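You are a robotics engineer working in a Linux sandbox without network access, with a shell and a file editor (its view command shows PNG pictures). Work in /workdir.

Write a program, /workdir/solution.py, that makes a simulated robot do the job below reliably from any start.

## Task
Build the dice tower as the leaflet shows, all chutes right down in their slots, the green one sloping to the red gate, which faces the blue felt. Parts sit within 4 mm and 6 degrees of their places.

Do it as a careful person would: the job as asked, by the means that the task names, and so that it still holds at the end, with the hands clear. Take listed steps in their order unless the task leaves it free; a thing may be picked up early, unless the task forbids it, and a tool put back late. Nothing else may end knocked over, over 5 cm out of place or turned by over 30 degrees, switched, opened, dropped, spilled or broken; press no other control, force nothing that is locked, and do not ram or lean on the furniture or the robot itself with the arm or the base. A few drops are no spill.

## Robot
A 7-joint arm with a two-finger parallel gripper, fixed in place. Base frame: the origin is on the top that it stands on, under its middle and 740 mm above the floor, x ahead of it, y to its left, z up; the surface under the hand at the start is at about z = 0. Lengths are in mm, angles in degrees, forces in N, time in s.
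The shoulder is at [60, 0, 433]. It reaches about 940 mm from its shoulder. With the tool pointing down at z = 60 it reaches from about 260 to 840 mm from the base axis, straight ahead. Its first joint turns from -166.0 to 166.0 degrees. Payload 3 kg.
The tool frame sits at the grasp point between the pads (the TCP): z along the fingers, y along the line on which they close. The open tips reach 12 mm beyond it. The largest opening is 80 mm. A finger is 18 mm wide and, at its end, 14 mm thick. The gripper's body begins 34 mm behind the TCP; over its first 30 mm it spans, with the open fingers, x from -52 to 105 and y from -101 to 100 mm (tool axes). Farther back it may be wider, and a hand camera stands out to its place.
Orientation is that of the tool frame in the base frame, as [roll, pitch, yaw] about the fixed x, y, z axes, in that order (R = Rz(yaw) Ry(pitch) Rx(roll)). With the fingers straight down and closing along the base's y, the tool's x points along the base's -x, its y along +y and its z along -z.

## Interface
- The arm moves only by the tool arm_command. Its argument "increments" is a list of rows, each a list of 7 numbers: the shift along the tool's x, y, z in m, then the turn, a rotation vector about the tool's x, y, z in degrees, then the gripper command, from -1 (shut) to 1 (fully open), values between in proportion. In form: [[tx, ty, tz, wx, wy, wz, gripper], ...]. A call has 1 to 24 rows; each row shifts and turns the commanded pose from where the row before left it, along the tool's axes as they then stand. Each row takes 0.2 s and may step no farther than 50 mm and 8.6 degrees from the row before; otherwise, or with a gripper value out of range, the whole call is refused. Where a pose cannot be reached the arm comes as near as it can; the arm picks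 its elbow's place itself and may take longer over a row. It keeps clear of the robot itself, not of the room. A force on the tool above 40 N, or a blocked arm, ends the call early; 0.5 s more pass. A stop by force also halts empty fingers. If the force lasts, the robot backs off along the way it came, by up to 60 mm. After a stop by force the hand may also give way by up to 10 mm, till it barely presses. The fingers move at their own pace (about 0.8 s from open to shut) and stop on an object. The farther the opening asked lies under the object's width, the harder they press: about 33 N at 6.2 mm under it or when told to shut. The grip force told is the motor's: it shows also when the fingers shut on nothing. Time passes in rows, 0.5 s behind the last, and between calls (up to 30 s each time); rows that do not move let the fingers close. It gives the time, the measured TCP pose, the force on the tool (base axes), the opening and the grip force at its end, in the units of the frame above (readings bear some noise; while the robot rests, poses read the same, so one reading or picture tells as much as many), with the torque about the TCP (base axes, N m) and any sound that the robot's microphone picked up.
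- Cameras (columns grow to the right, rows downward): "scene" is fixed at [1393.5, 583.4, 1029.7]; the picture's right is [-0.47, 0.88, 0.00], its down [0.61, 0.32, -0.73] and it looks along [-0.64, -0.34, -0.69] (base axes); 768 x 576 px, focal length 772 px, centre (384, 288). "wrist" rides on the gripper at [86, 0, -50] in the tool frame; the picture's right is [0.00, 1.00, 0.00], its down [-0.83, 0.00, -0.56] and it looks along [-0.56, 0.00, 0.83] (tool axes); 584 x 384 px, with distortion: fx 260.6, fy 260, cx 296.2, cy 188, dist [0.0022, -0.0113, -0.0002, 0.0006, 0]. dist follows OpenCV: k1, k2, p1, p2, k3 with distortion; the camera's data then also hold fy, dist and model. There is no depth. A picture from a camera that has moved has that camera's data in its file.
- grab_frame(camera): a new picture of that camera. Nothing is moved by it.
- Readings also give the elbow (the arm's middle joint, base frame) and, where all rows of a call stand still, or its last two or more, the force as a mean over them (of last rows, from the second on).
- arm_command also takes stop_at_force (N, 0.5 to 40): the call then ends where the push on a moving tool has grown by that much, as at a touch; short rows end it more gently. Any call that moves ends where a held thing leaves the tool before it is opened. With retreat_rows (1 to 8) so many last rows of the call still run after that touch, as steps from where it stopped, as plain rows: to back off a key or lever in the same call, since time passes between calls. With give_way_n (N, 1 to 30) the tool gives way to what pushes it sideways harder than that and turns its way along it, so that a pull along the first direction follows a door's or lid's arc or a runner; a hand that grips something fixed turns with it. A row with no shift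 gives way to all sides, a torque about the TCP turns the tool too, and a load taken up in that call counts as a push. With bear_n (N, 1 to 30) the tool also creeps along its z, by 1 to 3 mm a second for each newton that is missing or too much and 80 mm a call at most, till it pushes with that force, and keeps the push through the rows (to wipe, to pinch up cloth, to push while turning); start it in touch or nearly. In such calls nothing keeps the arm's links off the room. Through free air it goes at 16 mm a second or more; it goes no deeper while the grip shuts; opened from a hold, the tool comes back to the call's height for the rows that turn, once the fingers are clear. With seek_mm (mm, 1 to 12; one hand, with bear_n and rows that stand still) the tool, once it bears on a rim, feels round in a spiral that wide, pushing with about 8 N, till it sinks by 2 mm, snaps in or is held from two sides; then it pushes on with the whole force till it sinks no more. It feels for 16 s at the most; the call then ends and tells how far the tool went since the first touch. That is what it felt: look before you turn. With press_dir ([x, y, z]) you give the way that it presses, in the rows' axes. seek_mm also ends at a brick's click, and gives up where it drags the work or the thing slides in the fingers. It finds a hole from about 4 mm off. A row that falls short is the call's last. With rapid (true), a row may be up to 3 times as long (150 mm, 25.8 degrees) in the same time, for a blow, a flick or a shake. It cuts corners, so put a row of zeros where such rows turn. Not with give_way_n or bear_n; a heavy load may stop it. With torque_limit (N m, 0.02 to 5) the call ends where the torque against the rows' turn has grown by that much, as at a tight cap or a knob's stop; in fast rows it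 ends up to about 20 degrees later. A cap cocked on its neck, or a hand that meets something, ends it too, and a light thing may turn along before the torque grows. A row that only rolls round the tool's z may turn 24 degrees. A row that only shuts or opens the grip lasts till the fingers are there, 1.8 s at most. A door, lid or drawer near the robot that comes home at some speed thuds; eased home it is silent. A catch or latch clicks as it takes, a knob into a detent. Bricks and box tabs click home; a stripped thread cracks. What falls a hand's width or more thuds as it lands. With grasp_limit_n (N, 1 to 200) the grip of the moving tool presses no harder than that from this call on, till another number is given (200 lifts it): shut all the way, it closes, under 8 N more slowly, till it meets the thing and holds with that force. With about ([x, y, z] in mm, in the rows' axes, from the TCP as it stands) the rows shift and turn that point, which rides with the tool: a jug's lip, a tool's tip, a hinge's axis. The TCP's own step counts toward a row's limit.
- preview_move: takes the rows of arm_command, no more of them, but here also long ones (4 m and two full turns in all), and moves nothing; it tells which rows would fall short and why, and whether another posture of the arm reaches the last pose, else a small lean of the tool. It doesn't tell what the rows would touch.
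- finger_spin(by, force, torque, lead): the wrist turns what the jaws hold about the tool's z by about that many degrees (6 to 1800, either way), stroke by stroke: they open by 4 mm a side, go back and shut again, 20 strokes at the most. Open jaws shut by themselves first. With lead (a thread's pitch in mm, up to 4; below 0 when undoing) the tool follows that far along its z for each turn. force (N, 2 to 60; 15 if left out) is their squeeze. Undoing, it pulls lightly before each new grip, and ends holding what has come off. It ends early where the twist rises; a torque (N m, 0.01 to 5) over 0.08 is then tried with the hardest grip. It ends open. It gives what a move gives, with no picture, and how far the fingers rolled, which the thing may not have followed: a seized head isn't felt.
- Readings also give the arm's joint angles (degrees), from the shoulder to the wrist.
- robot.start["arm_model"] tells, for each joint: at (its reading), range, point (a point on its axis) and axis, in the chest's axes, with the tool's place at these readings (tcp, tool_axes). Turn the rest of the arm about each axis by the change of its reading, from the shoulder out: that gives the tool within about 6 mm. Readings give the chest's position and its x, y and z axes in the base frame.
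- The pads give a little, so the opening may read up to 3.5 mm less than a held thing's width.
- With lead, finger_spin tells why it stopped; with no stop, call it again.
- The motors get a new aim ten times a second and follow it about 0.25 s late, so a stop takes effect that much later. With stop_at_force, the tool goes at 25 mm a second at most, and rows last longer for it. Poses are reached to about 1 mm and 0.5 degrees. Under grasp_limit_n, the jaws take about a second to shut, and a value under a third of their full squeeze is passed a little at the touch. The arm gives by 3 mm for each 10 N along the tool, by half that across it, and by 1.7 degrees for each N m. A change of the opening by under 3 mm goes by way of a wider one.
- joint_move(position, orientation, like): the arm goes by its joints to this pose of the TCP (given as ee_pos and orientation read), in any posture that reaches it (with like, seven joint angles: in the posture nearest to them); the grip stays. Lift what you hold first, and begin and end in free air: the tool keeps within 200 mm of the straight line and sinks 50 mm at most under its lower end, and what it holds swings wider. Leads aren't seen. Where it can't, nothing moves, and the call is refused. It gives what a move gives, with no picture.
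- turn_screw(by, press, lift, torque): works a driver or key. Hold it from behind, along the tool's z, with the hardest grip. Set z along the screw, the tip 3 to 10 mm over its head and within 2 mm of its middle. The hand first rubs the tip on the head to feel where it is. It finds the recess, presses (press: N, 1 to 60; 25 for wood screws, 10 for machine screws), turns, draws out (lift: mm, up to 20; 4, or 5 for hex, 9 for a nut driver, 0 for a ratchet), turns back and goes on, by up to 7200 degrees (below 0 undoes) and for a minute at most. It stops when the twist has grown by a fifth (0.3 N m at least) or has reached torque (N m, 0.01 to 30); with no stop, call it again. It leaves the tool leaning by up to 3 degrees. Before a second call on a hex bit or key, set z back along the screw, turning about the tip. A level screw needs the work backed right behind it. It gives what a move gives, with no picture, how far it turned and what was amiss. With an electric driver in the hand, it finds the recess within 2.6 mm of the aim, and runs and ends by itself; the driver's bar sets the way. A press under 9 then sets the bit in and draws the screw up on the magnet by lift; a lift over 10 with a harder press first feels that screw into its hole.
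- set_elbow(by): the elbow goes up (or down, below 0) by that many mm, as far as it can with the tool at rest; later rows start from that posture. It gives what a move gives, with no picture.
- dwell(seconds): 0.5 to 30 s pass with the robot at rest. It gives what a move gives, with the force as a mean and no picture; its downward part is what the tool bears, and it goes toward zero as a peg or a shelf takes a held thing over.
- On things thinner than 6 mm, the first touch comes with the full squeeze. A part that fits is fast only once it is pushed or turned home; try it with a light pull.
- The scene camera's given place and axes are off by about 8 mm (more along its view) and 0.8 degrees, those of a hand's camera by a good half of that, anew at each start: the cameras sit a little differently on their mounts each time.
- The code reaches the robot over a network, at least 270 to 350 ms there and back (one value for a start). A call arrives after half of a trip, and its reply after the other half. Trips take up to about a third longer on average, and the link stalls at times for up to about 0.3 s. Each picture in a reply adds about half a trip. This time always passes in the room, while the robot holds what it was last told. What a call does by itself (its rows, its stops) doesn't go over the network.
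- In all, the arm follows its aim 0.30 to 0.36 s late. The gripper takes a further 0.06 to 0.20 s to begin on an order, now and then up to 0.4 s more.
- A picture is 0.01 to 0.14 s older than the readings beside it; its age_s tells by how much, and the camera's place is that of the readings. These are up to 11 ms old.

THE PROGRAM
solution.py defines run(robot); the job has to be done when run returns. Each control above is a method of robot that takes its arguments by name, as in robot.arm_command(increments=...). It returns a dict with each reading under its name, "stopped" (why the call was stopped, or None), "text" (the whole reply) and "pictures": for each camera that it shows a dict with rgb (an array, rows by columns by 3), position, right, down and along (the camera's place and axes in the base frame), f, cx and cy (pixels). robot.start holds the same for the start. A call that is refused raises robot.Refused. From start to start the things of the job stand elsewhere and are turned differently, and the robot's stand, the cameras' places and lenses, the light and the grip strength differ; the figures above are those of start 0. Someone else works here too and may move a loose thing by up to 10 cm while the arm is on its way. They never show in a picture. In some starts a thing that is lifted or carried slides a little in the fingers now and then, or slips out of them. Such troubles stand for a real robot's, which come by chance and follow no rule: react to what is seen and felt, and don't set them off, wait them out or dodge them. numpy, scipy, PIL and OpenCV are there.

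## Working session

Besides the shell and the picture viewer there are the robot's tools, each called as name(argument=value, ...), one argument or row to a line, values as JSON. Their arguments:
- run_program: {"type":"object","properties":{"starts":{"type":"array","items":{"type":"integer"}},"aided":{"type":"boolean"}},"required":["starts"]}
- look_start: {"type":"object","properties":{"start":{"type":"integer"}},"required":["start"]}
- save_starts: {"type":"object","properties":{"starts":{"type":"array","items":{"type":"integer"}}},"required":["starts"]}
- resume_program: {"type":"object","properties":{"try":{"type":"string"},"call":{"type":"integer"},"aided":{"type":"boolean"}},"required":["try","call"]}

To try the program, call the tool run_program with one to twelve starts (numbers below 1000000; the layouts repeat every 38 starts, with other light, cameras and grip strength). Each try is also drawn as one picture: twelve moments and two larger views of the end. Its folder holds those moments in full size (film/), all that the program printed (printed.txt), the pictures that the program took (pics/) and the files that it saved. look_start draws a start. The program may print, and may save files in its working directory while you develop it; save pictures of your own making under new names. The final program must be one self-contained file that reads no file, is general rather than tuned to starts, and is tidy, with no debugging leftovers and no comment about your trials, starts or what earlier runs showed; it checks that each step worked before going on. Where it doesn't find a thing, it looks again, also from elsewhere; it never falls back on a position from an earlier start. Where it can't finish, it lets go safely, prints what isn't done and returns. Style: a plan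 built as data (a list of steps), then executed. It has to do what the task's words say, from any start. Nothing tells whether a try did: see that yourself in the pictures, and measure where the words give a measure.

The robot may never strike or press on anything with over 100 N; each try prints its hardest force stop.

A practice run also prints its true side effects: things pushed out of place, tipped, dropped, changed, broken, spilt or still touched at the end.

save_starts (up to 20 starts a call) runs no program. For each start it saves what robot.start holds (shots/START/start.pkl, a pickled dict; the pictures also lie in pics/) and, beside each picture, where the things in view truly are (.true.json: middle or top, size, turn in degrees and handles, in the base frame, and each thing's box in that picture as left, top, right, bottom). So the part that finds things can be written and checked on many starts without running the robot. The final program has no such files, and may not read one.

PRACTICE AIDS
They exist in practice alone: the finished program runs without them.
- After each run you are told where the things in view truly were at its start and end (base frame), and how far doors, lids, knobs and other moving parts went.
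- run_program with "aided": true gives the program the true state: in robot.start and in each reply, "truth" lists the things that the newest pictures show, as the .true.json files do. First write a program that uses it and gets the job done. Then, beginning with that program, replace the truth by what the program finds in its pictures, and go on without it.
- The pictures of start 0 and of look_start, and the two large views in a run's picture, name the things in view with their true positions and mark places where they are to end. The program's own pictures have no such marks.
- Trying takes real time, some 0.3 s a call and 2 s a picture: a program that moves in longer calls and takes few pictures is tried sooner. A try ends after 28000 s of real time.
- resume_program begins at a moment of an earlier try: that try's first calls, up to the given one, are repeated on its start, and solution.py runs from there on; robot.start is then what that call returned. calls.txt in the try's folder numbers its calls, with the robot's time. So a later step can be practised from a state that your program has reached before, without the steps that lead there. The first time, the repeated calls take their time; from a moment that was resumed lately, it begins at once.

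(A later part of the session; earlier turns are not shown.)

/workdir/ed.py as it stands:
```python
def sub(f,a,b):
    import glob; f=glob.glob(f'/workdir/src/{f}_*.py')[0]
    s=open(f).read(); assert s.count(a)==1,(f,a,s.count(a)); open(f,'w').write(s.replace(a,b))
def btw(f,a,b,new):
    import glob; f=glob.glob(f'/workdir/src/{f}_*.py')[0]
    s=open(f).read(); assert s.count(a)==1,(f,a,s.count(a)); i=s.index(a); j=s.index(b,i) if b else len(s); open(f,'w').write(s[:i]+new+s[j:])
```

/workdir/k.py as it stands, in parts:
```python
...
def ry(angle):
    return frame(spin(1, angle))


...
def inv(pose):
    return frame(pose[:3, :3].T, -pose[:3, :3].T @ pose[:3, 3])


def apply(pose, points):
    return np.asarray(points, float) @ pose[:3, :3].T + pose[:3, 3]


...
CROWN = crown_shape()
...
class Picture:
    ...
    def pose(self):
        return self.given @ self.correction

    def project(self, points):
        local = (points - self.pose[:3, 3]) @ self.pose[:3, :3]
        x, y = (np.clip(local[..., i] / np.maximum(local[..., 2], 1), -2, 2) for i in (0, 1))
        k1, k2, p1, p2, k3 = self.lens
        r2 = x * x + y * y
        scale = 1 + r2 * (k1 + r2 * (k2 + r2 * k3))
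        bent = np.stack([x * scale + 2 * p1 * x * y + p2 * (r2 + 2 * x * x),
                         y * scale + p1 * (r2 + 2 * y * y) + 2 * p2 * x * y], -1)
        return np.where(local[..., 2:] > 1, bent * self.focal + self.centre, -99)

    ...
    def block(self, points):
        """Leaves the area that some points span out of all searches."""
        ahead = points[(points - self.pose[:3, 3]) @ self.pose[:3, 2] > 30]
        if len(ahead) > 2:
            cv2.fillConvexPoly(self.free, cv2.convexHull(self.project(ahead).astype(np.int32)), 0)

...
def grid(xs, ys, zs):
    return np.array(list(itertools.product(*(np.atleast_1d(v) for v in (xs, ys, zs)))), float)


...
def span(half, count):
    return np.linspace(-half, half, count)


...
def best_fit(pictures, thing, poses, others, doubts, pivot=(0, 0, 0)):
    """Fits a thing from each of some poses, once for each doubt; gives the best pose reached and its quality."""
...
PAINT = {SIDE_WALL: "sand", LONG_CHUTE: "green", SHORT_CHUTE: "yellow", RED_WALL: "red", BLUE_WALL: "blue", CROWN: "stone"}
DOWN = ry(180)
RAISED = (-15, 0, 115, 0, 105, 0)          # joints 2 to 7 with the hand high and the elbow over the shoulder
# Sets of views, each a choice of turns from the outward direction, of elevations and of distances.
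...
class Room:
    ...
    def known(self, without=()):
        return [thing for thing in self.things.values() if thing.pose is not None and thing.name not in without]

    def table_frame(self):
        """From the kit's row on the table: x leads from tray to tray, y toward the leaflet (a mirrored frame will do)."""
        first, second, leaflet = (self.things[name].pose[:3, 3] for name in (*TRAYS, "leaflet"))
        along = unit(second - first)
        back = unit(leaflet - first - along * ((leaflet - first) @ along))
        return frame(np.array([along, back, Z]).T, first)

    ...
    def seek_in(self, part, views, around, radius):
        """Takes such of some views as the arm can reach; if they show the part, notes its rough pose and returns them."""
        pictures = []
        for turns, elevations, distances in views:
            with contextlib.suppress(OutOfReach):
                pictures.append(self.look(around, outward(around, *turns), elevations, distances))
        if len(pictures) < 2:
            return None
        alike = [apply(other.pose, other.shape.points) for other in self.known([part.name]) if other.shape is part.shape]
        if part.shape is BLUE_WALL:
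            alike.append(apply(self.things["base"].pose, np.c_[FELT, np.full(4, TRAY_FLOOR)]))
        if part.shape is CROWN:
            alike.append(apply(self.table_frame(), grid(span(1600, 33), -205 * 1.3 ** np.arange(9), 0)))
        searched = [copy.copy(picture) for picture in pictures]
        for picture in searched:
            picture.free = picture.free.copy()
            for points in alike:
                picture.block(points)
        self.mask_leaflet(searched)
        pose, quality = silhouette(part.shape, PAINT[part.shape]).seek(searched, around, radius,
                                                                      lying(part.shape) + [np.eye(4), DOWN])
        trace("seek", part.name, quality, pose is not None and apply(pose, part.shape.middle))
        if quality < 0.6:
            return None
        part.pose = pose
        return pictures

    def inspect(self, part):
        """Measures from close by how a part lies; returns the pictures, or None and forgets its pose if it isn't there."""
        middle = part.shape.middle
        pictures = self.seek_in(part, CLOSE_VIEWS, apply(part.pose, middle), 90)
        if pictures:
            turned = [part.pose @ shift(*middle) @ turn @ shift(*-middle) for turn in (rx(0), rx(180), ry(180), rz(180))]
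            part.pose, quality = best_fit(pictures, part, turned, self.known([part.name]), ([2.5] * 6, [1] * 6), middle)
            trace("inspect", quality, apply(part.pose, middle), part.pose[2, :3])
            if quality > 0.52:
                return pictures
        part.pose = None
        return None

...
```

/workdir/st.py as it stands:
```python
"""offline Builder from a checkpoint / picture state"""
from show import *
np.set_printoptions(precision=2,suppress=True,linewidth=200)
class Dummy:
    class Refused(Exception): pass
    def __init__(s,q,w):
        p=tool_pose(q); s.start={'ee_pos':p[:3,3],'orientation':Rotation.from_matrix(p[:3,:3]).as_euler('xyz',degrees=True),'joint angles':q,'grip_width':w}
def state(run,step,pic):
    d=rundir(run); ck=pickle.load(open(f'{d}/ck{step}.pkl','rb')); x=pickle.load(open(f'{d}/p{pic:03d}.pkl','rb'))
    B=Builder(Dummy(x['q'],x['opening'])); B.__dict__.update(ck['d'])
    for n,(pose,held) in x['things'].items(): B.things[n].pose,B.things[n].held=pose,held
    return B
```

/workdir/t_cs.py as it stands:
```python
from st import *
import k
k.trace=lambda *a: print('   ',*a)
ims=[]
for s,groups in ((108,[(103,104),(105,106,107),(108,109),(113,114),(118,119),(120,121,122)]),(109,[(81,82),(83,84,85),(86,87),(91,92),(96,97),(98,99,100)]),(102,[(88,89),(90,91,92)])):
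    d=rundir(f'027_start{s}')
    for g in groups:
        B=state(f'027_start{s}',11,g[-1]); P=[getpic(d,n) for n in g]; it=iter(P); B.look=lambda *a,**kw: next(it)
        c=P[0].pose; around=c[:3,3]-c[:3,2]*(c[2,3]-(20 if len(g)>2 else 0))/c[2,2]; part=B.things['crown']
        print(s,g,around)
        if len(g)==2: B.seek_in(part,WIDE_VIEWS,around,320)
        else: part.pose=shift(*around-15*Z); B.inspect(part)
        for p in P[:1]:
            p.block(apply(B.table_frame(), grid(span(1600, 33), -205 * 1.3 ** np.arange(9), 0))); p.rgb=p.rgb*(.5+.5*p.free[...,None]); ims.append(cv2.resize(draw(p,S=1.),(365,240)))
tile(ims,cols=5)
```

View /workdir/v/a.jpg

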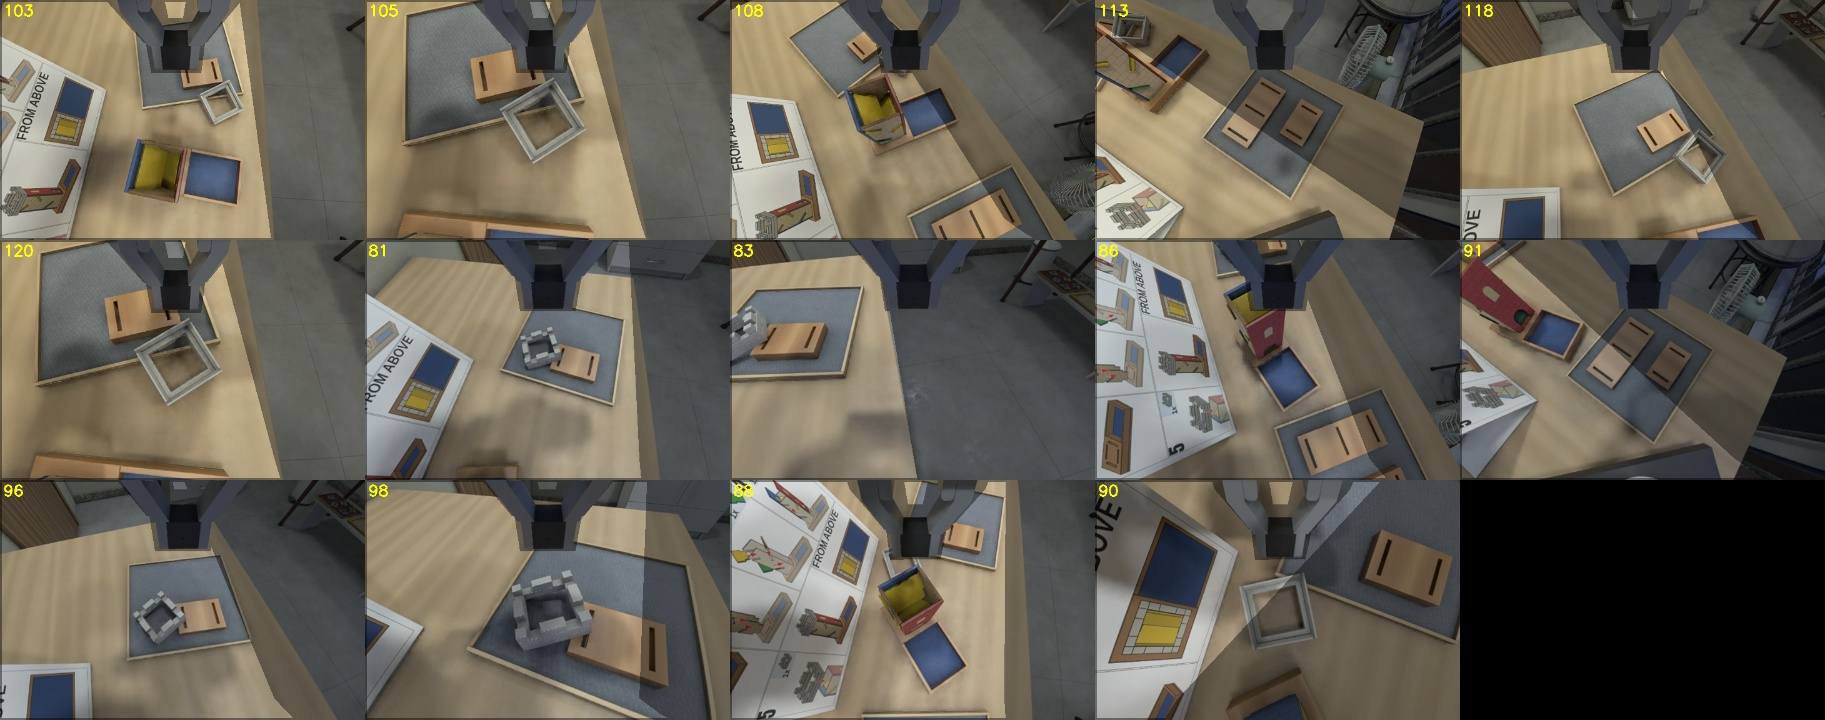

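```bash
cd /workdir && python3 - <<'EOF'
from ed import *
sub('e','''        ahead = points[(points - self.pose[:3, 3]) @ self.pose[:3, 2] > 30]
''','''        local = apply(inv(self.pose), points)
        ahead = points[local[:, 2] > np.abs(local[:, :2]).max(1) / 2]
''')
sub('g','''        if part.shape is CROWN:
            alike.append(apply(self.table_frame(), grid(span(1600, 33), -205 * 1.3 ** np.arange(9), 0)))
''','''        if part.shape is CROWN:
            alike.append(apply(self.table_frame(), FLOOR))
''')
sub('g','''DOWN = ry(180)
''','''FLOOR = grid(span(2000, 81), -205 * 1.2 ** np.arange(14), 0)       # past the table's front edge, in the table's frame
DOWN = ry(180)
''')
EOF
python3 dev.py; sed -i 's/grid(span(1600, 33), -205 \* 1.3 \*\* np.arange(9), 0)/FLOOR/' t_cs.py; python3 t_cs.py | grep -A2 "^1" | cut -c1-90
```

```text
108 (103, 104) [625.23 244.7    0.  ]
    seek crown 0.9820456891360442 [724.96 209.24  32.29]
108 (105, 106, 107) [727.29 210.06  20.  ]
    seek crown 0.7882057202932162 [726.85 212.19  28.5 ]
    inspect 0.7109975173537322 [726.03 212.19  25.59] [-0.21 -0.06 -0.98]
108 (108, 109) [563.67 137.16   0.  ]
    seek crown 0.9231808120623611 [729.04 217.63  30.51]
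108 (113, 114) [349.69 -91.68   0.  ]
    seek crown 0.8166162762631717 [703.33 172.69  77.1 ]
108 (118, 119) [748.75 365.06   0.  ]
    seek crown 0.9689786536698666 [725.37 211.36  27.5 ]
108 (120, 121, 122) [728.36 211.08  20.  ]
    seek crown 0.7714070572048172 [725.47 210.21  29.83]
    inspect 0.7000639947958427 [726.1  212.16  25.34] [-0.21 -0.06 -0.98]
109 (81, 82) [728.02 385.07   0.  ]
    seek crown 0.8099317788504635 [732.97 417.67  33.85]
109 (83, 84, 85) [851.68 138.96  20.  ]
    seek crown 0.5914070328904523 [822.91 301.92  69.48]
109 (86, 87) [469.04 180.14   0.  ]
    seek crown 0.7803462563862658 [745.08 431.69  27.82]
109 (91, 92) [334.09 -52.9    0.  ]
    seek crown 0.723060532954609 [  25.86 -172.96   48.94]
109 (96, 97) [798.77 395.23   0.  ]
    seek crown 0.8085058690008954 [732.94 416.67  35.22]
109 (98, 99, 100) [737.7  424.31  20.  ]
    seek crown 0.7182170929961993 [734.68 410.29  40.11]
    inspect 0.43301533381543483 [731.28 409.7   37.33] [0.16 0.03 0.99]
102 (88, 89) [518.51 242.33   0.  ]
    seek crown 0.861049978969953 [563.84 339.68  25.99]
102 (90, 91, 92) [564.99 346.34  20.  ]
    seek crown 0.801816319022593 [557.42 333.16  33.21]
    inspect 0.6080793967041255 [562.69 334.36  22.74] [-0.12 -0.08 -0.99]
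```

View /workdir/v/a.jpg

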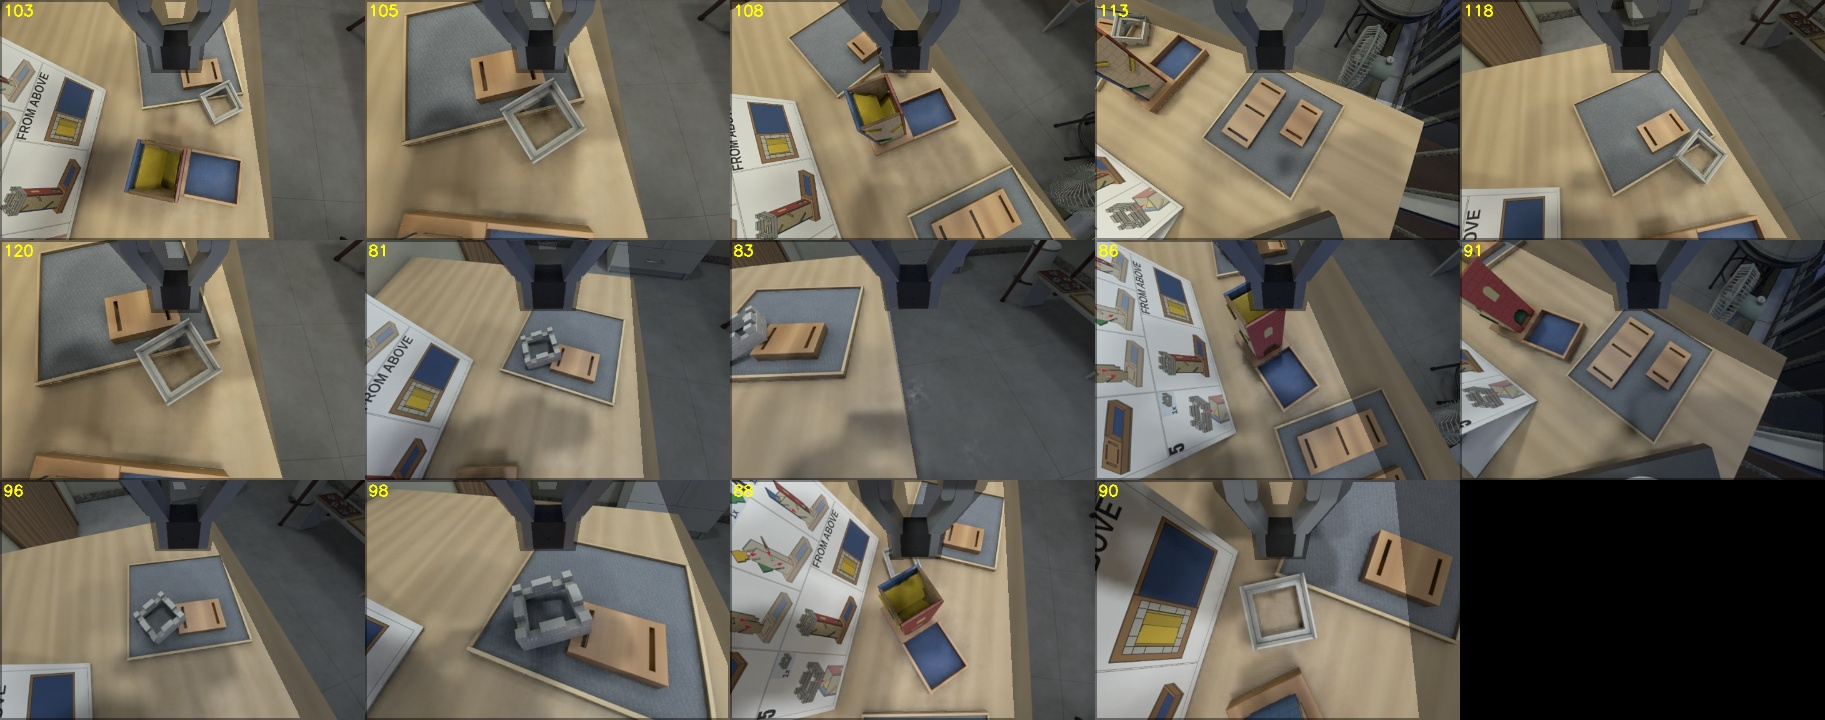

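```bash
cd /workdir && python3 - <<'EOF'
from ed import *
sub('e','''        r2 = x * x + y * y
''','''        r2 = np.minimum(x * x + y * y, 2.5)
''')
sub('g','''            part.pose, quality = best_fit(pictures, part, turned, self.known([part.name]), ([2.5] * 6, [1] * 6), middle)
''','''            part.pose, quality = best_fit(pictures, part, turned, self.known([part.name]), ([4] * 6, [2] * 6, [1] * 6), middle)
''')
EOF
python3 dev.py; time python3 t_cs.py | grep -A2 "^1" | cut -c1-90; ls t*.py; grep -l "seek_in\|inspect" t*.py e*.py
```

```text
108 (103, 104) [625.23 244.7    0.  ]
    seek crown 0.9815202195547581 [725.   209.48  31.95]
108 (105, 106, 107) [727.29 210.06  20.  ]
    seek crown 0.7878010085547752 [726.62 212.31  27.91]
    inspect 0.7110850330171385 [726.03 212.19  25.58] [-0.06  0.21 -0.98]
108 (108, 109) [563.67 137.16   0.  ]
    seek crown 0.7583958674699831 [838.45 355.02  21.92]
108 (113, 114) [349.69 -91.68   0.  ]
    seek crown 0.7520393808650919 [696.5  239.13  66.67]
108 (118, 119) [748.75 365.06   0.  ]
    seek crown 0.9714258238036405 [725.5  211.81  28.31]
108 (120, 121, 122) [728.36 211.08  20.  ]
    seek crown 0.7753920676319348 [727.46 212.11  27.83]
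    inspect 0.7003238057465162 [726.1  212.16  25.34] [-0.06  0.21 -0.98]
109 (81, 82) [728.02 385.07   0.  ]
    seek crown 0.8075842893658539 [734.2  417.69  33.81]
109 (83, 84, 85) [851.68 138.96  20.  ]
    seek crown 0.5923215959783633 [823.2  301.22  70.36]
109 (86, 87) [469.04 180.14   0.  ]
    seek crown 0.7915133505852685 [745.46 433.94  30.12]
109 (91, 92) [334.09 -52.9    0.  ]
    seek crown 0.7126661592696468 [  46.09 -192.44   73.93]
109 (96, 97) [798.77 395.23   0.  ]
    seek crown 0.8117365178644147 [732.18 412.26  38.76]
109 (98, 99, 100) [737.7  424.31  20.  ]
    seek crown 0.7170188794167252 [737.91 410.    36.5 ]
    inspect 0.7455207001947796 [731.93 407.12  33.57] [ 0.18 -0.1   0.98]
102 (88, 89) [518.51 242.33   0.  ]
    seek crown 0.8590332717181015 [564.83 344.    20.13]
102 (90, 91, 92) [564.99 346.34  20.  ]
    seek crown 0.8006619496584109 [557.08 333.15  34.05]
    inspect 0.606986322879542 [562.69 334.36  22.73] [-0.12 -0.08 -0.99]
t1.py
t2.py
t200.py
t3.py
t4.py
t5.py
t6.py
t7.py
t8.py
t9.py
t_base.py
t_crown.py
t_cs.py
t_d2.py
t_d3.py
t_diag.py
t_right.py
t_slide.py
t_spot.py
t_st.py
t_v.py
t_white.py
t_white2.py
tab.py
top.py
top2.py
t_cs.py
e9.py
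real	1m37.488s
user	2m5.351s
sys	0m0.496s
```

View /workdir/v/a.jpg

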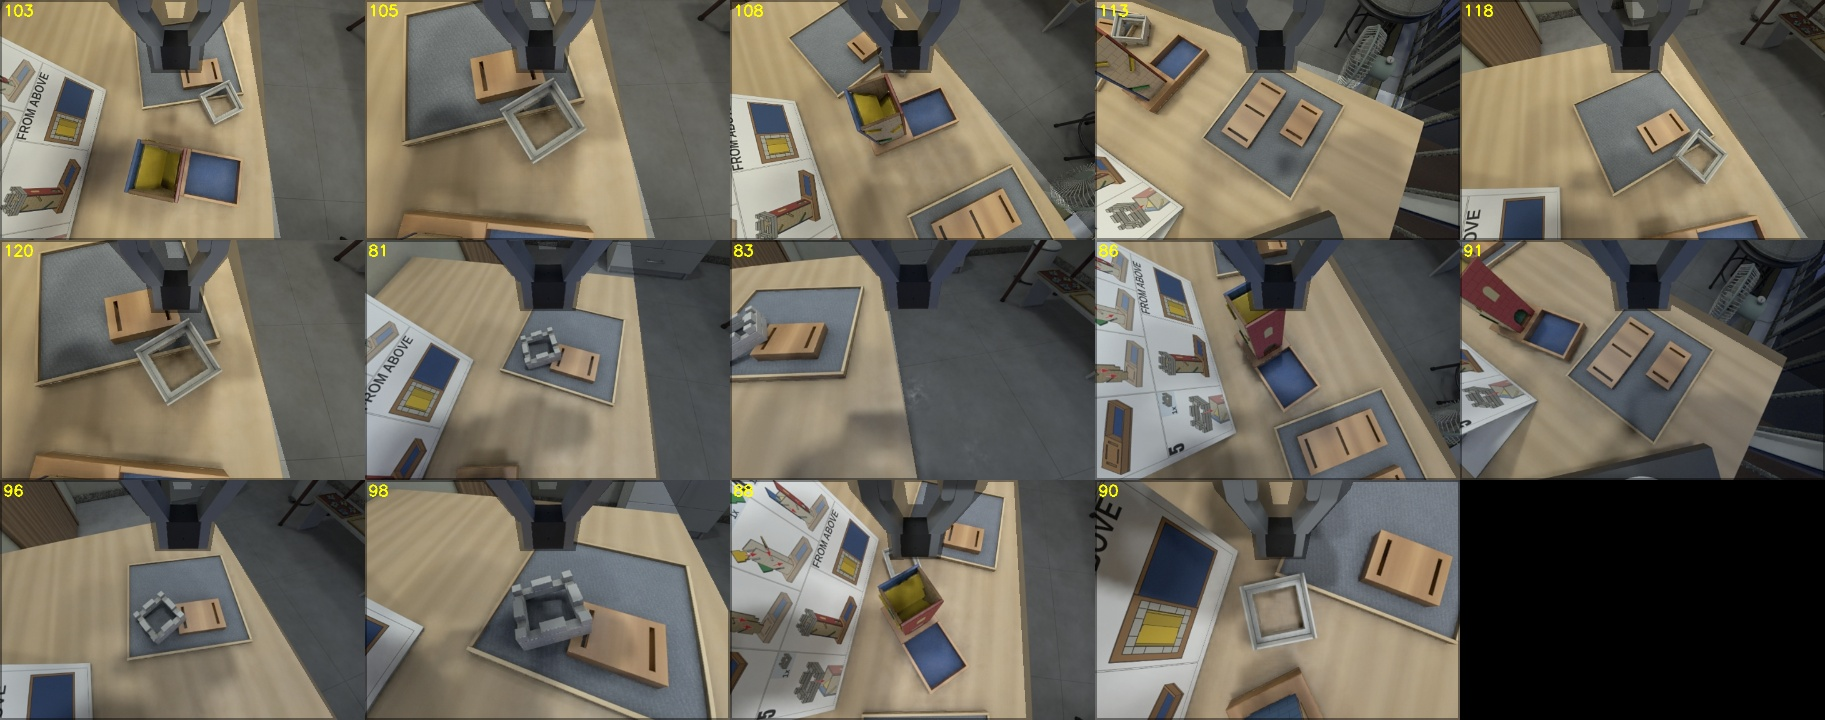

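```bash
cd /workdir && ls && wc -l src/* && cat dev.py && cat final.py && cat rep2.py
```

```text
ba.py
ba2.py
ba3.py
cal1.py
cal2.py
col.py
cr.py
dev.py
dev_tail.py
drop_tail.py
dset.py
e1.py
e1.txt
e10.py
e11.py
e12.py
e13.py
e14.py
e15.py
e2.py
e2.txt
e3.py
e4.py
e5.py
e6.py
e7.py
e8.py
e9.py
ease.py
ease2.py
ease3.py
ed.py
exp1.py
fallen.pkl
final.py
final_v7.py
fit0.py
he13.npy
he24.npy
held.pkl
held_set.py
k.py
layouts.pkl
lib0.py
mk.sh
mont.py
multi.py
o1.txt
o2.txt
old
pics
pv.py
rawpic.py
reach.py
rep.py
rep2.py
rs_real.txt
rsim.py
runs
shots
show.py
sim.py
sim_a.txt
sim_b.txt
slides.py
solution.py
src
src_v1
src_v2
src_v3
src_v4
src_v5
src_v6
src_v7
src_v8
st.py
start0
t1.py
t2.py
t200.py
t3.py
t4.py
t5.py
t6.py
t7.py
t8.py
t9.py
t_base.py
t_crown.py
t_cs.py
t_d2.py
t_d3.py
t_diag.py
t_right.py
t_slide.py
t_spot.py
t_st.py
t_v.py
t_white.py
t_white2.py
tab.py
top.py
top2.py
util.py
v
wf.py
   101 src/a_geom.py
   119 src/b_kin.py
   154 src/c_plan.py
   165 src/d_kit.py
   414 src/e_vision.py
   114 src/f_hand.py
   347 src/g_room.py
   134 src/h_grips.py
   355 src/i_handle.py
   277 src/j_build.py
    45 src/k_plan.py
  2225 total
"""dev.py [last step] [run folder, step to resume]"""
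import sys,glob,base64,pickle,os
src=''.join(open(f).read() for f in sorted(glob.glob('/workdir/src/[a-z]_*.py')))
open('/workdir/k.py','w').write(src+'\ndef trace(*a): pass\n')
last=int(sys.argv[1]) if len(sys.argv)>1 else 99
tail=open('/workdir/dev_tail.py').read()+f'\n_LAST={last}\n'
if len(sys.argv)>3:
    d=glob.glob(f'/workdir/runs/{sys.argv[2]}*')[0]; raw=open(f'{d}/ck{sys.argv[3]}.pkl','rb').read()
    if len(sys.argv)>4:
        import re
        ck=pickle.loads(raw); x=pickle.load(open(f'{d}/p{int(sys.argv[4]):03d}.pkl','rb'))
        ck['calls']=int(re.search(r'\[(\d+)\] pic %s '%sys.argv[4],open(d+'/trace.txt').read())[1]); ck['pics']=int(sys.argv[4]); ck['aim']=x['pose']; ck['jaws']=-1. if x['opening']<13 else x['opening']/40-1
        for n,(pose,held) in x['things'].items():
            if held: ck['d'].setdefault('slots',{})[n]=ck['things'][n]['pose']; ck['d']['racked'].discard(n)
            ck['things'][n].update(pose=pose,held=held)
        if 'CALL' in os.environ: ck['calls']=int(os.environ['CALL']); ck['aim']=None
        raw=pickle.dumps(ck)
    tail+=f'_RESUME=pickle.loads(base64.b64decode({base64.b64encode(raw)!r}))\n'
    if int(d.split('/')[-1][:3])<=15 and int(sys.argv[3])>=5: tail+='_OFF=1\n'
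    print('resume',d,'call',pickle.loads(raw)['calls'])
else: tail+='_RESUME=None\n'
tail+=f'_PATCH={os.environ.get("PATCH","")!r}\n'
tail+=f'_DROP={os.environ.get("DROP",0)}\n'
open('/workdir/solution.py','w').write(src+tail)
compile(src+tail,'s','exec')
"""final.py: builds the clean solution.py"""
import glob,re,ast
src=''.join(open(f).read() for f in sorted(glob.glob('/workdir/src/[a-z]_*.py')))
src=''.join(l for l in src.splitlines(True) if not re.match(r'\s*trace\(.*\)\s*$',l))
assert 'trace' not in src
src=re.sub(r'\n{4,}','\n\n\n',src)
src=re.sub(r'\n\n\n(    )',r'\n\n\1',src)
tree=ast.parse(src)
names=[n.id for n in ast.walk(tree) if isinstance(n,ast.Name) and isinstance(n.ctx,ast.Load)]+[n.attr for n in ast.walk(tree) if isinstance(n,ast.Attribute)]
for n in ast.walk(tree):
    if isinstance(n,(ast.FunctionDef,ast.ClassDef)) and n.name not in names and not n.name.startswith('__') and n.name!='run': print('unused def',n.name)
    if isinstance(n,ast.Name) and isinstance(n.ctx,ast.Store) and n.id not in names and n.id!='_': print('unused name',n.id,n.lineno)
    if isinstance(n,ast.FunctionDef):
        loads={m.id for m in ast.walk(n) if isinstance(m,ast.Name) and isinstance(m.ctx,ast.Load)}
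        for m in ast.walk(n):
            if isinstance(m,ast.Name) and isinstance(m.ctx,ast.Store) and m.id not in loads and m.id!='_': print('unused local',n.name,m.id,m.lineno)
        for a in n.args.args:
            if a.arg not in loads and a.arg!='self': print('unused arg',n.name,a.arg)
open('/workdir/solution.py','w').write(src)
print(len(src.splitlines()),'lines; longest',max(map(len,src.splitlines())))
"""rescue report"""
import sys,glob,re
for d in sorted(glob.glob(f'/workdir/runs/{sys.argv[1]}*'),key=lambda d:int(re.findall(r'start(\d+)',d)[0])):
    s=int(re.findall(r'start(\d+)',d)[0]); out=[]; on=False; feels=0
    for l in open(d+'/trace.txt'):
        l=l.rstrip(); w=l.split()
        if len(w)<2: continue
        c=w[0]
        if '====' in l:
            if on and w[3]!=step: on=False; out.append('DONE')
            step=w[3]
        if 'TESTDROP' in l or 'left the tool' in l and 'STOP' in l or 'slipped out' in l: on=True; out.append(f'\n   {c} step {step} '+' '.join(w[2:6]))
        if not on: 
            if 'TROUBLE' in l: out.append('\n   other '+l[:90])
            continue
        if '] feel' in l: feels+=1; continue
        if feels>1: out.append(f'feels{feels}')
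        feels=0
        if w[1]=='seek': out.append('s'+re.findall(r'\d\.\d\d',l)[0])
        elif w[1]=='inspect': out.append('I'+re.sub(r' +',' ',l.split('inspect ')[1]))
        elif w[1]=='grip': out.append('-' if 'None' in l else 'G'+l.split(']')[2].split('[')[0].strip().replace(' ','/'))
        elif w[1]=='closed': out.append('c'+w[2])
        elif w[1]=='touched': out.append('touch')
        elif w[1]=='put': out.append('TOWER' if w[3]=='True' else 'RACK' if float(w[4]) else 'UP' if abs(float(w[-1][:-1] or w[-2]))>.9 else 'LYING')
        elif 'TROUBLE' in l and 'test drop' not in l: out.append(c+'!'+l.split("('")[-1][:50])
    print(s,f'(L{s%38})',' '.join(out),'\n   =>',open(d+'/printed.txt').read().strip().split('\n')[-1][:60])
```

```bash
cd /workdir && cat dev_tail.py && cat src/f_hand.py src/h_grips.py
```

```text
# ======== dev wrapper ========
import pickle, base64, os, sys, time as _time, traceback
np.set_printoptions(precision=2, suppress=True, linewidth=250)
_OFF = 0
_S = dict(calls=0, pics=0, fits=0, B=None, t0=_time.time())
def _fmt(a):
    if isinstance(a, (float, np.floating)): return f"{a:.2f}"
    if isinstance(a, (list, tuple)): return "[" + " ".join(_fmt(x) for x in a) + "]"
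    return str(a)
def trace(*a):
    with open("trace.txt", "a") as f: f.write(f"[{_S['calls']}] " + " ".join(_fmt(x) for x in a) + "\n")
class _Count:
    def __init__(s, r): s._r = r; s.start = r.start; s.Refused = r.Refused
    def __getattr__(s, n):
        f = getattr(s._r, n)
        def g(**k):
            _S['calls'] += 1
            if _time.time() - _S['t0'] > 2700: raise RuntimeError('dev time limit')
            try: r = f(**k)
            except s.Refused as e:
                _S['calls'] -= 1
                trace('REFUSED', n, str(e), np.array(_S.get('q', [0])), np.array(k.get('like', [0]))); raise
            _S['q'] = r.get('joint angles', _S.get('q')); _S['text'] = r.get('text')
            if r.get('stopped'): trace('STOP', n, r['stopped'][:60], r.get('ft_force'), r.get('wrist_torque')); open('stops.txt', 'a').write(r['text'] + '\n\n')
            _S['t'] = r.get('time', _S.get('t')); _S['f'] = r.get('ft_force'); _S['tq'] = r.get('wrist_torque')
            if 'truth' in r: _S['truth'] = r['truth']
            if n == 'joint_move': trace('  hop', np.array(r['joint angles']), np.array(r['ee_pos']), r['grip_width'], r['time'])
            for key in r:
                if 'sound' in key or 'micro' in key or 'heard' in key: trace('SOUND', key, r[key])
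            return r
        return g
_pic0 = Room.picture
def _pic(self, camera="wrist", data=None):
    d = data or self.hand.robot.grab_frame(camera=camera)["pictures"][camera]
    p = _pic0(self, camera, d); p.n = _S['pics'] = _S['pics'] + 1
    trace('pic', p.n, camera)
    T = _S.get('truth')
    if T is not None:
        T = T['things'] if isinstance(T, dict) else T
        for t in self.things.values():
            if t.held and T:
                est = apply(t.seen_at(p), t.shape.middle)
                b = min(T, key=lambda e: np.linalg.norm(np.array(e['centre']) - est))
                trace('  TRUTH held', b['name'], 'err(tool)', (np.array(b['centre']) - est) @ self.hand.pose[:3, :3], 'tilt', b['tilt'], 'est', np.degrees(np.arccos(t.seen_at(p)[2, 2])), 'yaw', b['yaw'], 'est', heading(t.seen_at(p)[:3, 0]))
    pickle.dump(dict(data={k: v for k, v in d.items() if k != 'rgb'}, png=cv2.imencode('.png', np.asarray(d['rgb']))[1], camera=camera, q=self.hand.q, opening=self.hand.opening, corr=self.correction[camera].copy(), white=p.white,
                     things={n: (t.pose, t.held) for n, t in self.things.items()}, pose=self.hand.pose, truth=T), open(f"p{p.n:03d}.pkl", "wb"))
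    return p
Room.picture = _pic
_fit0 = fit
def fit(pictures, thing, others, doubt, pivot=(0, 0, 0), **k):
    before = thing.pose
    r = _fit0(pictures, thing, others, doubt, pivot, **k)
    _S['fits'] += 1
    trace('  fit', _S['fits'], thing.name, 'held' if thing.held else '', 'pics', [getattr(p, 'n', 0) for p in pictures], f"q {r.quality:.2f} n {r.count}", r.moved, r.spread)
    with open("fits.pkl", "ab") as f:
        pickle.dump(dict(id=_S['fits'], name=thing.name, held=thing.held, before=before, after=thing.pose, pics=[getattr(p, 'n', 0) for p in pictures], corr=pictures[0].correction.copy(), doubt=doubt, pivot=pivot, others=[(o.name, o.pose, o.held) for o in others if o is not thing]), f)
    return r
def _state(B):
    d = {k: v for k, v in B.__dict__.items() if k not in ('hand', 'things', 'scene_pictures')}
    return dict(d=d, things={n: {k: v for k, v in t.__dict__.items() if k != 'shape'} for n, t in B.things.items()}, aim=B.hand.aim, jaws=B.hand.jaws, calls=_S['calls'], pics=_S['pics'], fits=_S['fits'])
def _wrap(i, step):
    def action(B, *a):
        if _RESUME is not None and i < _RESUME['step'] + _OFF: return
        if _RESUME is not None and not _S.get('loaded'):
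            _S['loaded'] = True
            B.__dict__.update(_RESUME['d'])
            for n, v in _RESUME['things'].items(): B.things[n].__dict__.update(v)
            B.hand.aim, B.hand.jaws = B.hand.pose if _RESUME['aim'] is None else _RESUME['aim'], _RESUME['jaws']
            _S.update(calls=_RESUME['calls'], pics=_RESUME['pics'], fits=_RESUME['fits'])
            if _PATCH: exec(_PATCH)
            if B.in_hand() and B.hand.opening < 2: B.recover(False)
        if i > _LAST: return
        if not os.path.exists(f"ck{i}.pkl"):
            pickle.dump(dict(_state(B), step=i), open(f"ck{i}.pkl", "wb"))
        trace('==== step', i, step.title, 't', _S.get('t'), 'cpu', _time.process_time())
        try: return step.action(B, *a)
        except Exception as e:
            pickle.dump(dict(_state(B), step=i, q=B.hand.q, opening=B.hand.opening), open(f"ckT{_S['calls']}.pkl", "wb"))
            trace('TROUBLE', repr(e) if isinstance(e, Trouble) else traceback.format_exc()); open('stops.txt', 'a').write(str(_S.get('text')) + '\n\n'); raise
    return step._replace(action=action)
PLAN = [_wrap(i, s) for i, s in enumerate(PLAN)]
_run0 = run
_rec0 = Builder.recover
def _rec(self, afresh):
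    trace('NOTE recover', afresh)
    try: _rec0(self, afresh)
    except Trouble as e: trace('TROUBLE in recover', repr(e)); raise
Builder.recover = _rec
_goA = Room.go
def _goB(B, q):
    try: _goA(B, q)
    except OutOfReach:
        _S['noway'] = _S.get('noway', 0) + 1; trace('NOTE no way', _S['noway'], B.hand.q, q); pickle.dump(dict(_state(B), q=B.hand.q, goal=q, opening=B.hand.opening), open(f"noway{_S['noway']}.pkl", "wb")); raise
_go0 = _goB
def _go(B, q):
    part = B.in_hand()
    if _DROP and 'drops' not in _S:
        rng = _S['rng'] = np.random.default_rng(int(abs(B.hand.robot.start['ee_pos'][0]) * 100) + int(abs(B.hand.robot.start['pictures']['scene']['position'][0]) * 100))
        _S['drops'] = list(rng.choice(list(FITTINGS), _DROP, replace=False)) if isinstance(_DROP, int) else list(_DROP)
    if _DROP and part and part.name in _S['drops']:
        _S['drops'].remove(part.name); hand = B.hand; rng = _S['rng']
        way = [hand.q] + (route(hand.q, q, B.boxes(), B.load(), 30.) or route(hand.q, q, B.boxes(), B.load(), 15.))
        u = rng.uniform(0.05, .95) * (len(way) - 1); i = int(u)
        for w in way[1:i + 1]: hand.hop(w)
        hand.hop(way[i] + (way[i + 1] - way[i]) * (u - i))
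        d = unit((tool_pose(way[i + 1]) - hand.aim)[:3, 3] * [1, 1, 0]); hand.jaws = 0.
        hand.follow([shift(*d * k) @ hand.aim for k in (8, 16, 24, 24)]); hand.rest(1.5); hand.set_jaws(0)
        trace('NOTE TESTDROP', part.name, hand.aim[:3, 3]); raise Trouble('test drop')
    _go0(B, q)
Room.go = _go
def run(robot):
    robot = _Count(robot)
    if 'orientation' not in robot.start: robot.start = robot.dwell(seconds=0.5)
    _run0(robot)
# --------------------------------------------------------------------------- robot controls


class Trouble(Exception):
    """A step did not work out."""


class Refusal(Trouble):
    """The robot would not carry out an order."""


class OutOfReach(Trouble):
    """There is no posture for what was asked."""


class Catch(Trouble):
    """A part does not slide into its slot."""


class Hand:
    """The robot's controls in terms of tool poses; keeps the commanded pose and the last readings."""

    def __init__(self, robot):
        self.robot = robot
        self.jaws = 1.0
        self.note(robot.start)
        self.aim = self.pose

    def note(self, reply):
        self.pose = frame(Rotation.from_euler("xyz", reply["orientation"], degrees=True).as_matrix(), reply["ee_pos"])
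        self.q = np.array(reply["joint angles"], float)
        self.opening = reply["grip_width"]
        self.stopped = reply.get("stopped")
        if self.stopped:
            self.aim = self.pose
        return self.stopped

    def order(self, control, **arguments):
        try:
            return getattr(self.robot, control)(**arguments)
        except self.robot.Refused as refusal:
            raise Refusal(f"{control} was refused ({refusal})")

    def follow(self, poses, **options):
        for first in range(0, len(poses), 24):
            batch = [self.aim] + poses[first:first + 24]
            steps = [untwist(inv(a) @ b) for a, b in zip(batch, batch[1:])]
            rows = [[*(step[:3] / 1000).tolist(), *step[3:].tolist(), self.jaws] for step in steps]
            reply = self.order("arm_command", increments=rows, **options)
            self.aim = batch[-1]
            if self.note(reply):
                if "row's line" in self.stopped:
                    self.aim = min(subdivide(batch, 0.2, 1)[::-1], key=lambda pose: gap(pose, self.pose)[0])
                break
        return self.stopped

    def move(self, *path, mm=20.0, degrees=6.0):
        """Follows straight lines through poses in free air, and comes to rest."""
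        if self.follow(subdivide([self.aim, *path], mm, degrees) + [path[-1]]):
            raise Trouble(f"the arm was stopped ({self.stopped})")
        if gap(self.pose, self.aim)[0] > 6:
            self.aim = self.pose
            raise Trouble("the arm fell short")

    def feel(self, *path, force, mm=1.2):
        """Follows straight lines slowly till the tool touches something; tells whether it did."""
        stopped = self.follow(subdivide([self.aim, *path], mm, 1.5) + [path[-1]], stop_at_force=force)
        if stopped and "force" not in stopped:
            raise Trouble(f"the arm was stopped ({stopped})")
        return bool(stopped)

    def wipe(self, offset, force):
        """Shifts the tool sideways while it bears down on what is under it."""
        self.follow(subdivide([self.aim, shift(*offset) @ self.aim], 4, 1), bear_n=force, press_dir=(-self.aim[2, :3]).tolist())
        self.aim = self.pose

    def settle(self, within=0.5):
        """Takes out what the joints' friction leaves of the tool's error."""
        goal = self.aim
        for _ in range(2):
            error = (goal - self.pose)[:3, 3]
            if np.linalg.norm(error) > within:
                self.move(shift(*0.8 * error) @ self.aim)

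    def rest(self, seconds=0.5):
        self.note(self.order("dwell", seconds=seconds))

    def set_jaws(self, opening, **options):
        self.jaws = float(np.clip(opening / 40 - 1, -1, 1))
        if self.follow([self.aim] * 4, **options):
            self.follow([self.aim] * 4)

    def shut_gently(self):
        """Lets the fingers meet a thing slowly before they squeeze it."""
        for force in (7, 200):
            self.set_jaws(0, grasp_limit_n=force)

    def hop(self, q):
        """Goes straight by the joints to a posture; a leg that the robot refuses is gone by rows instead."""
        for leg in short_legs(self.q, q):
            pose = tool_pose(leg)
            angles = Rotation.from_matrix(pose[:3, :3]).as_euler("xyz", degrees=True)
            try:
                reply = self.order("joint_move", position=pose[:3, 3].tolist(), orientation=angles.tolist(),
                                   like=leg.tolist())
            except Refusal:
                trace("NOTE hop by rows")
                self.move(*(tool_pose(self.q + (leg - self.q) * share) for share in np.linspace(0.1, 1, 10)))
                continue
            self.aim = pose
            if self.note(reply):
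                raise Trouble(f"the arm was stopped ({self.stopped})")



# ------------------------------------------------------------------------- grips and fittings

# A way to hold a part: the tool's pose in the part's frame, the pose that the tool comes from,
# the width between the pads, and how awkward it is.
Grip = namedtuple("Grip", "pose hover width cost")

# How a part goes into its place. Into a slot it always goes along its own -z.
#   seats:    the poses that it may end in
#   grips:    the usual ways to hold it, which suit the tower; none where it is set down as it happens to be held
#   approach: offsets from the seat that lead up to it
#   force:    the push that counts as a touch
#   in_tower: whether seats and offsets are given in the tower's frame, rather than the robot's
#   mouth:    the least height over the seat at which it can catch; 0 where it only has to be set down
#   play:     sideways offsets to try in turn where it catches: well outside the mouth, and at it
#   let_go:   how far short of the seat the fingers have to let go of it
#   guides:   parts of the tower that it has to pass through or over
Fitting = namedtuple("Fitting", "part seats grips approach force in_tower mouth play let_go guides",
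                     defaults=(False, 0.0, (), 0.0, ()))

SIDE_WALLS = ("first side wall", "second side wall")
END_WALLS = ("red wall", "blue wall")
HOVER = 45.0


def search_pattern(pitch, doubt, reach):
    """Offsets on a grid within an ellipse, the likeliest first."""
    offsets = grid(np.arange(-12, 13) * pitch, np.arange(-12, 13) * pitch, 0)
    offsets = offsets[np.linalg.norm(offsets[:, :2] / reach, axis=1) <= 1]
    return offsets[np.argsort(np.log1p((offsets[:, :2] / doubt) ** 2).sum(1), kind="stable")[1:]]


WALL_PLAY = (search_pattern(1.2, (2.4, 0.9), (14.5, 2.7)),) * 2
CHUTE_PLAY = search_pattern(1.0, (4, 0.7), (9, 1.3)), search_pattern(1.0, (0.5, 2), (1.3, 3.2))
CROWN_PLAY = (search_pattern(2.0, (9, 9), (5, 5)),) * 2


def fingertip(turn):
    """The lowest point of the shut fingers in the tool's frame, for a tool that is turned like this."""
    lean = turn[2, 0]
    return np.array([-9 * np.sign(lean) * (abs(lean) > 0.1), 0, 12])


def jaws_for(grip):
    return min(80, grip.width + 9) if grip.width > 20 else 34


def finger_points(opening, path):
    """Points that fill the room which the fingers sweep along a straight path of the tool."""
    one = np.concatenate([grid(span(9, 5), opening / 2 + max(0, -z - 8) * 0.5 + np.linspace(0, 14, 4), z)
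                          for z in (12, 8, 3, -2, -7, -13, -20, -28)])
    return np.concatenate([apply(between(*path, share), np.r_[one, one * [1, -1, 1]])
                           for share in (0, 0.3, 0.55, 0.75, 0.9, 1)])


def from_above(pose, width, cost):
    return Grip(pose, up(HOVER) @ pose, width, cost)


def edge_grips(part, depth, steepest):
    """Grips on a plate's top edge, upright or tilted in its plane, with the fingertips so far down as the palm allows."""
    shape, grips = SHAPES[part], []
    for tilt, turn in itertools.product(sorted(range(-steepest, steepest + 1, 10), key=abs), (0, 180)):
        pose = rz(turn) @ ry(tilt) @ DOWN
        sunk = min(depth + apply(pose, fingertip(pose))[2], (28 - shape.half[0] * abs(pose[2, 0])) / abs(pose[2, 2]))
        grips.append(from_above(up(shape.middle[2] * 2 - sunk) @ pose, 5, abs(tilt) / 100))
    return grips


def pinches(shape):
    """Where the fingers can hold a part: frames whose y is the closing line, each with the width along that."""
    if shape is CROWN:
        one_side = [(shift(x, 33.2, 17), 11) for x in (0, -15, 15)] + [(shift(0, 33, 15) @ rx(90), 30)]
        return [(rz(side) @ pinch, width) for side in (0, 90, 180, 270) for pinch, width in one_side]
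    width, height = 2 * shape.half[0], 2 * shape.middle[2]
    heights = (57, 101, 146) if height > 100 else (height - 20, height - 8)
    found = [(up(z) @ rz(90), width + 0.9) for z in heights]
    found += [(shift(x, 0, z), 5) for x in (0, 15 - width / 2, width / 2 - 15) for z in (10, *heights[-2:])]
    return found + [(shift(x, 0, height / 2) @ rx(90), height + 0.9) for x in (0, -16, 16) if height < 100]


def any_grips(shape, pose):
    """All grips from above on a part that lies at a pose: deep ones, and such with the very tips, for a flat plate."""
    grips, body = [], [(shift(*shape.middle), shape.half)]
    for (pinch, width), turn in itertools.product(pinches(shape), (0, 180)):
        for roll in np.arange(0, 360, 7.5 if width > 20 else 15):
            tool = pinch @ rz(turn) @ ry(roll)
            lean = pose @ tool
            if lean[2, 2] > -0.45 or abs(lean[2, 1]) > 0.75:
                continue
            cost = np.linalg.norm(pinch[:3, 3] - shape.middle) / 400
            pads = [(4 * Z, cost), (fingertip(lean) + 3 * unit(lean[2, :3] * [1, 0, 1]), cost + 0.1)]
            for pad, cost in pads[:1 + (width > 20)]:
                at = tool @ shift(*-pad)
                grip = Grip(at, at @ up(-HOVER), width, cost)
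                if (box_clearance(place_balls((at[None, :3, :3], at[None, :3, 3]), BALLS.tool), body)[0] > 3
                        and not shape.contains(finger_points(jaws_for(grip), (grip.hover, at))).any()):
                    grips.append(grip)
    return sorted(grips, key=lambda grip: grip.cost)


def wall_fitting(part, side, let_go=0.0):
    """A wall on the side of the tower that faces so many degrees from the felt; end walls come in from the side."""
    out, is_end = rz(side)[:3, 0], part in END_WALLS
    seats = [shift(*out * WALL_OFFSET) @ rz(turn) for turn in ((90, -90) if is_end else (0,))]
    grips = edge_grips(part, 7 + let_go if let_go else 36, 30 if is_end else 40)
    approach = [out * 25 * is_end + Z * (TAB + 38), Z * (TAB + 34), Z * (TAB + 5)]
    return Fitting(part, seats, grips, approach, 7, True, TAB + 0.3, WALL_PLAY, let_go)


def chute_fitting(part, slot, nose):
    depth = (28 - SLOTS[slot][2] * SLOTS[slot][0]) * np.sqrt(2) + SLOT_WIDTH / 2
    seats = [up(1.3) @ slot_frame(slot) @ rz(turn) @ up(-nose) for turn in (0, 180)]
    grips = edge_grips(part, 25, 20 if slot == "top" else 0)
    approach = [seats[0][:3, 2] * (nose + depth + out) for out in (50, 22, 6)]
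    return Fitting(part, seats, grips, approach, 4, True, depth - 10, CHUTE_PLAY, guides=SIDE_WALLS)


def crown_fitting():
    seats = [up(WALL_HEIGHT - SKIRT) @ rz(turn) for turn in (0, 90, 180, 270)]
    grips = [from_above(up(height) @ rz(side) @ shift(0, 33.2) @ rz(turn) @ ry(tilt) @ DOWN, 11,
                        abs(tilt) / 150 + (height > 20) / 10)
             for height, tilts in ((19.5, (0, 15, -15, 30, -30)), (25.5, (15, -15, 30, -30, 42, -42)))
             for tilt in tilts for side in (0, 90, 180, 270) for turn in (0, 180)]
    approach = [Z * (SKIRT + height) for height in (35, 20, 6)]
    return Fitting("crown", seats, grips, approach, 5, True, SKIRT - 1, CROWN_PLAY, guides=SIDE_WALLS + END_WALLS)


FITTINGS = {fitting.part: fitting for fitting in (
    wall_fitting("first side wall", 90), wall_fitting("second side wall", -90),
    chute_fitting("green chute", "low", 34), chute_fitting("first yellow chute", "middle", 14),
    chute_fitting("second yellow chute", "top", 14),
    wall_fitting("red wall", 0), wall_fitting("blue wall", 180, let_go=13), crown_fitting())}
```

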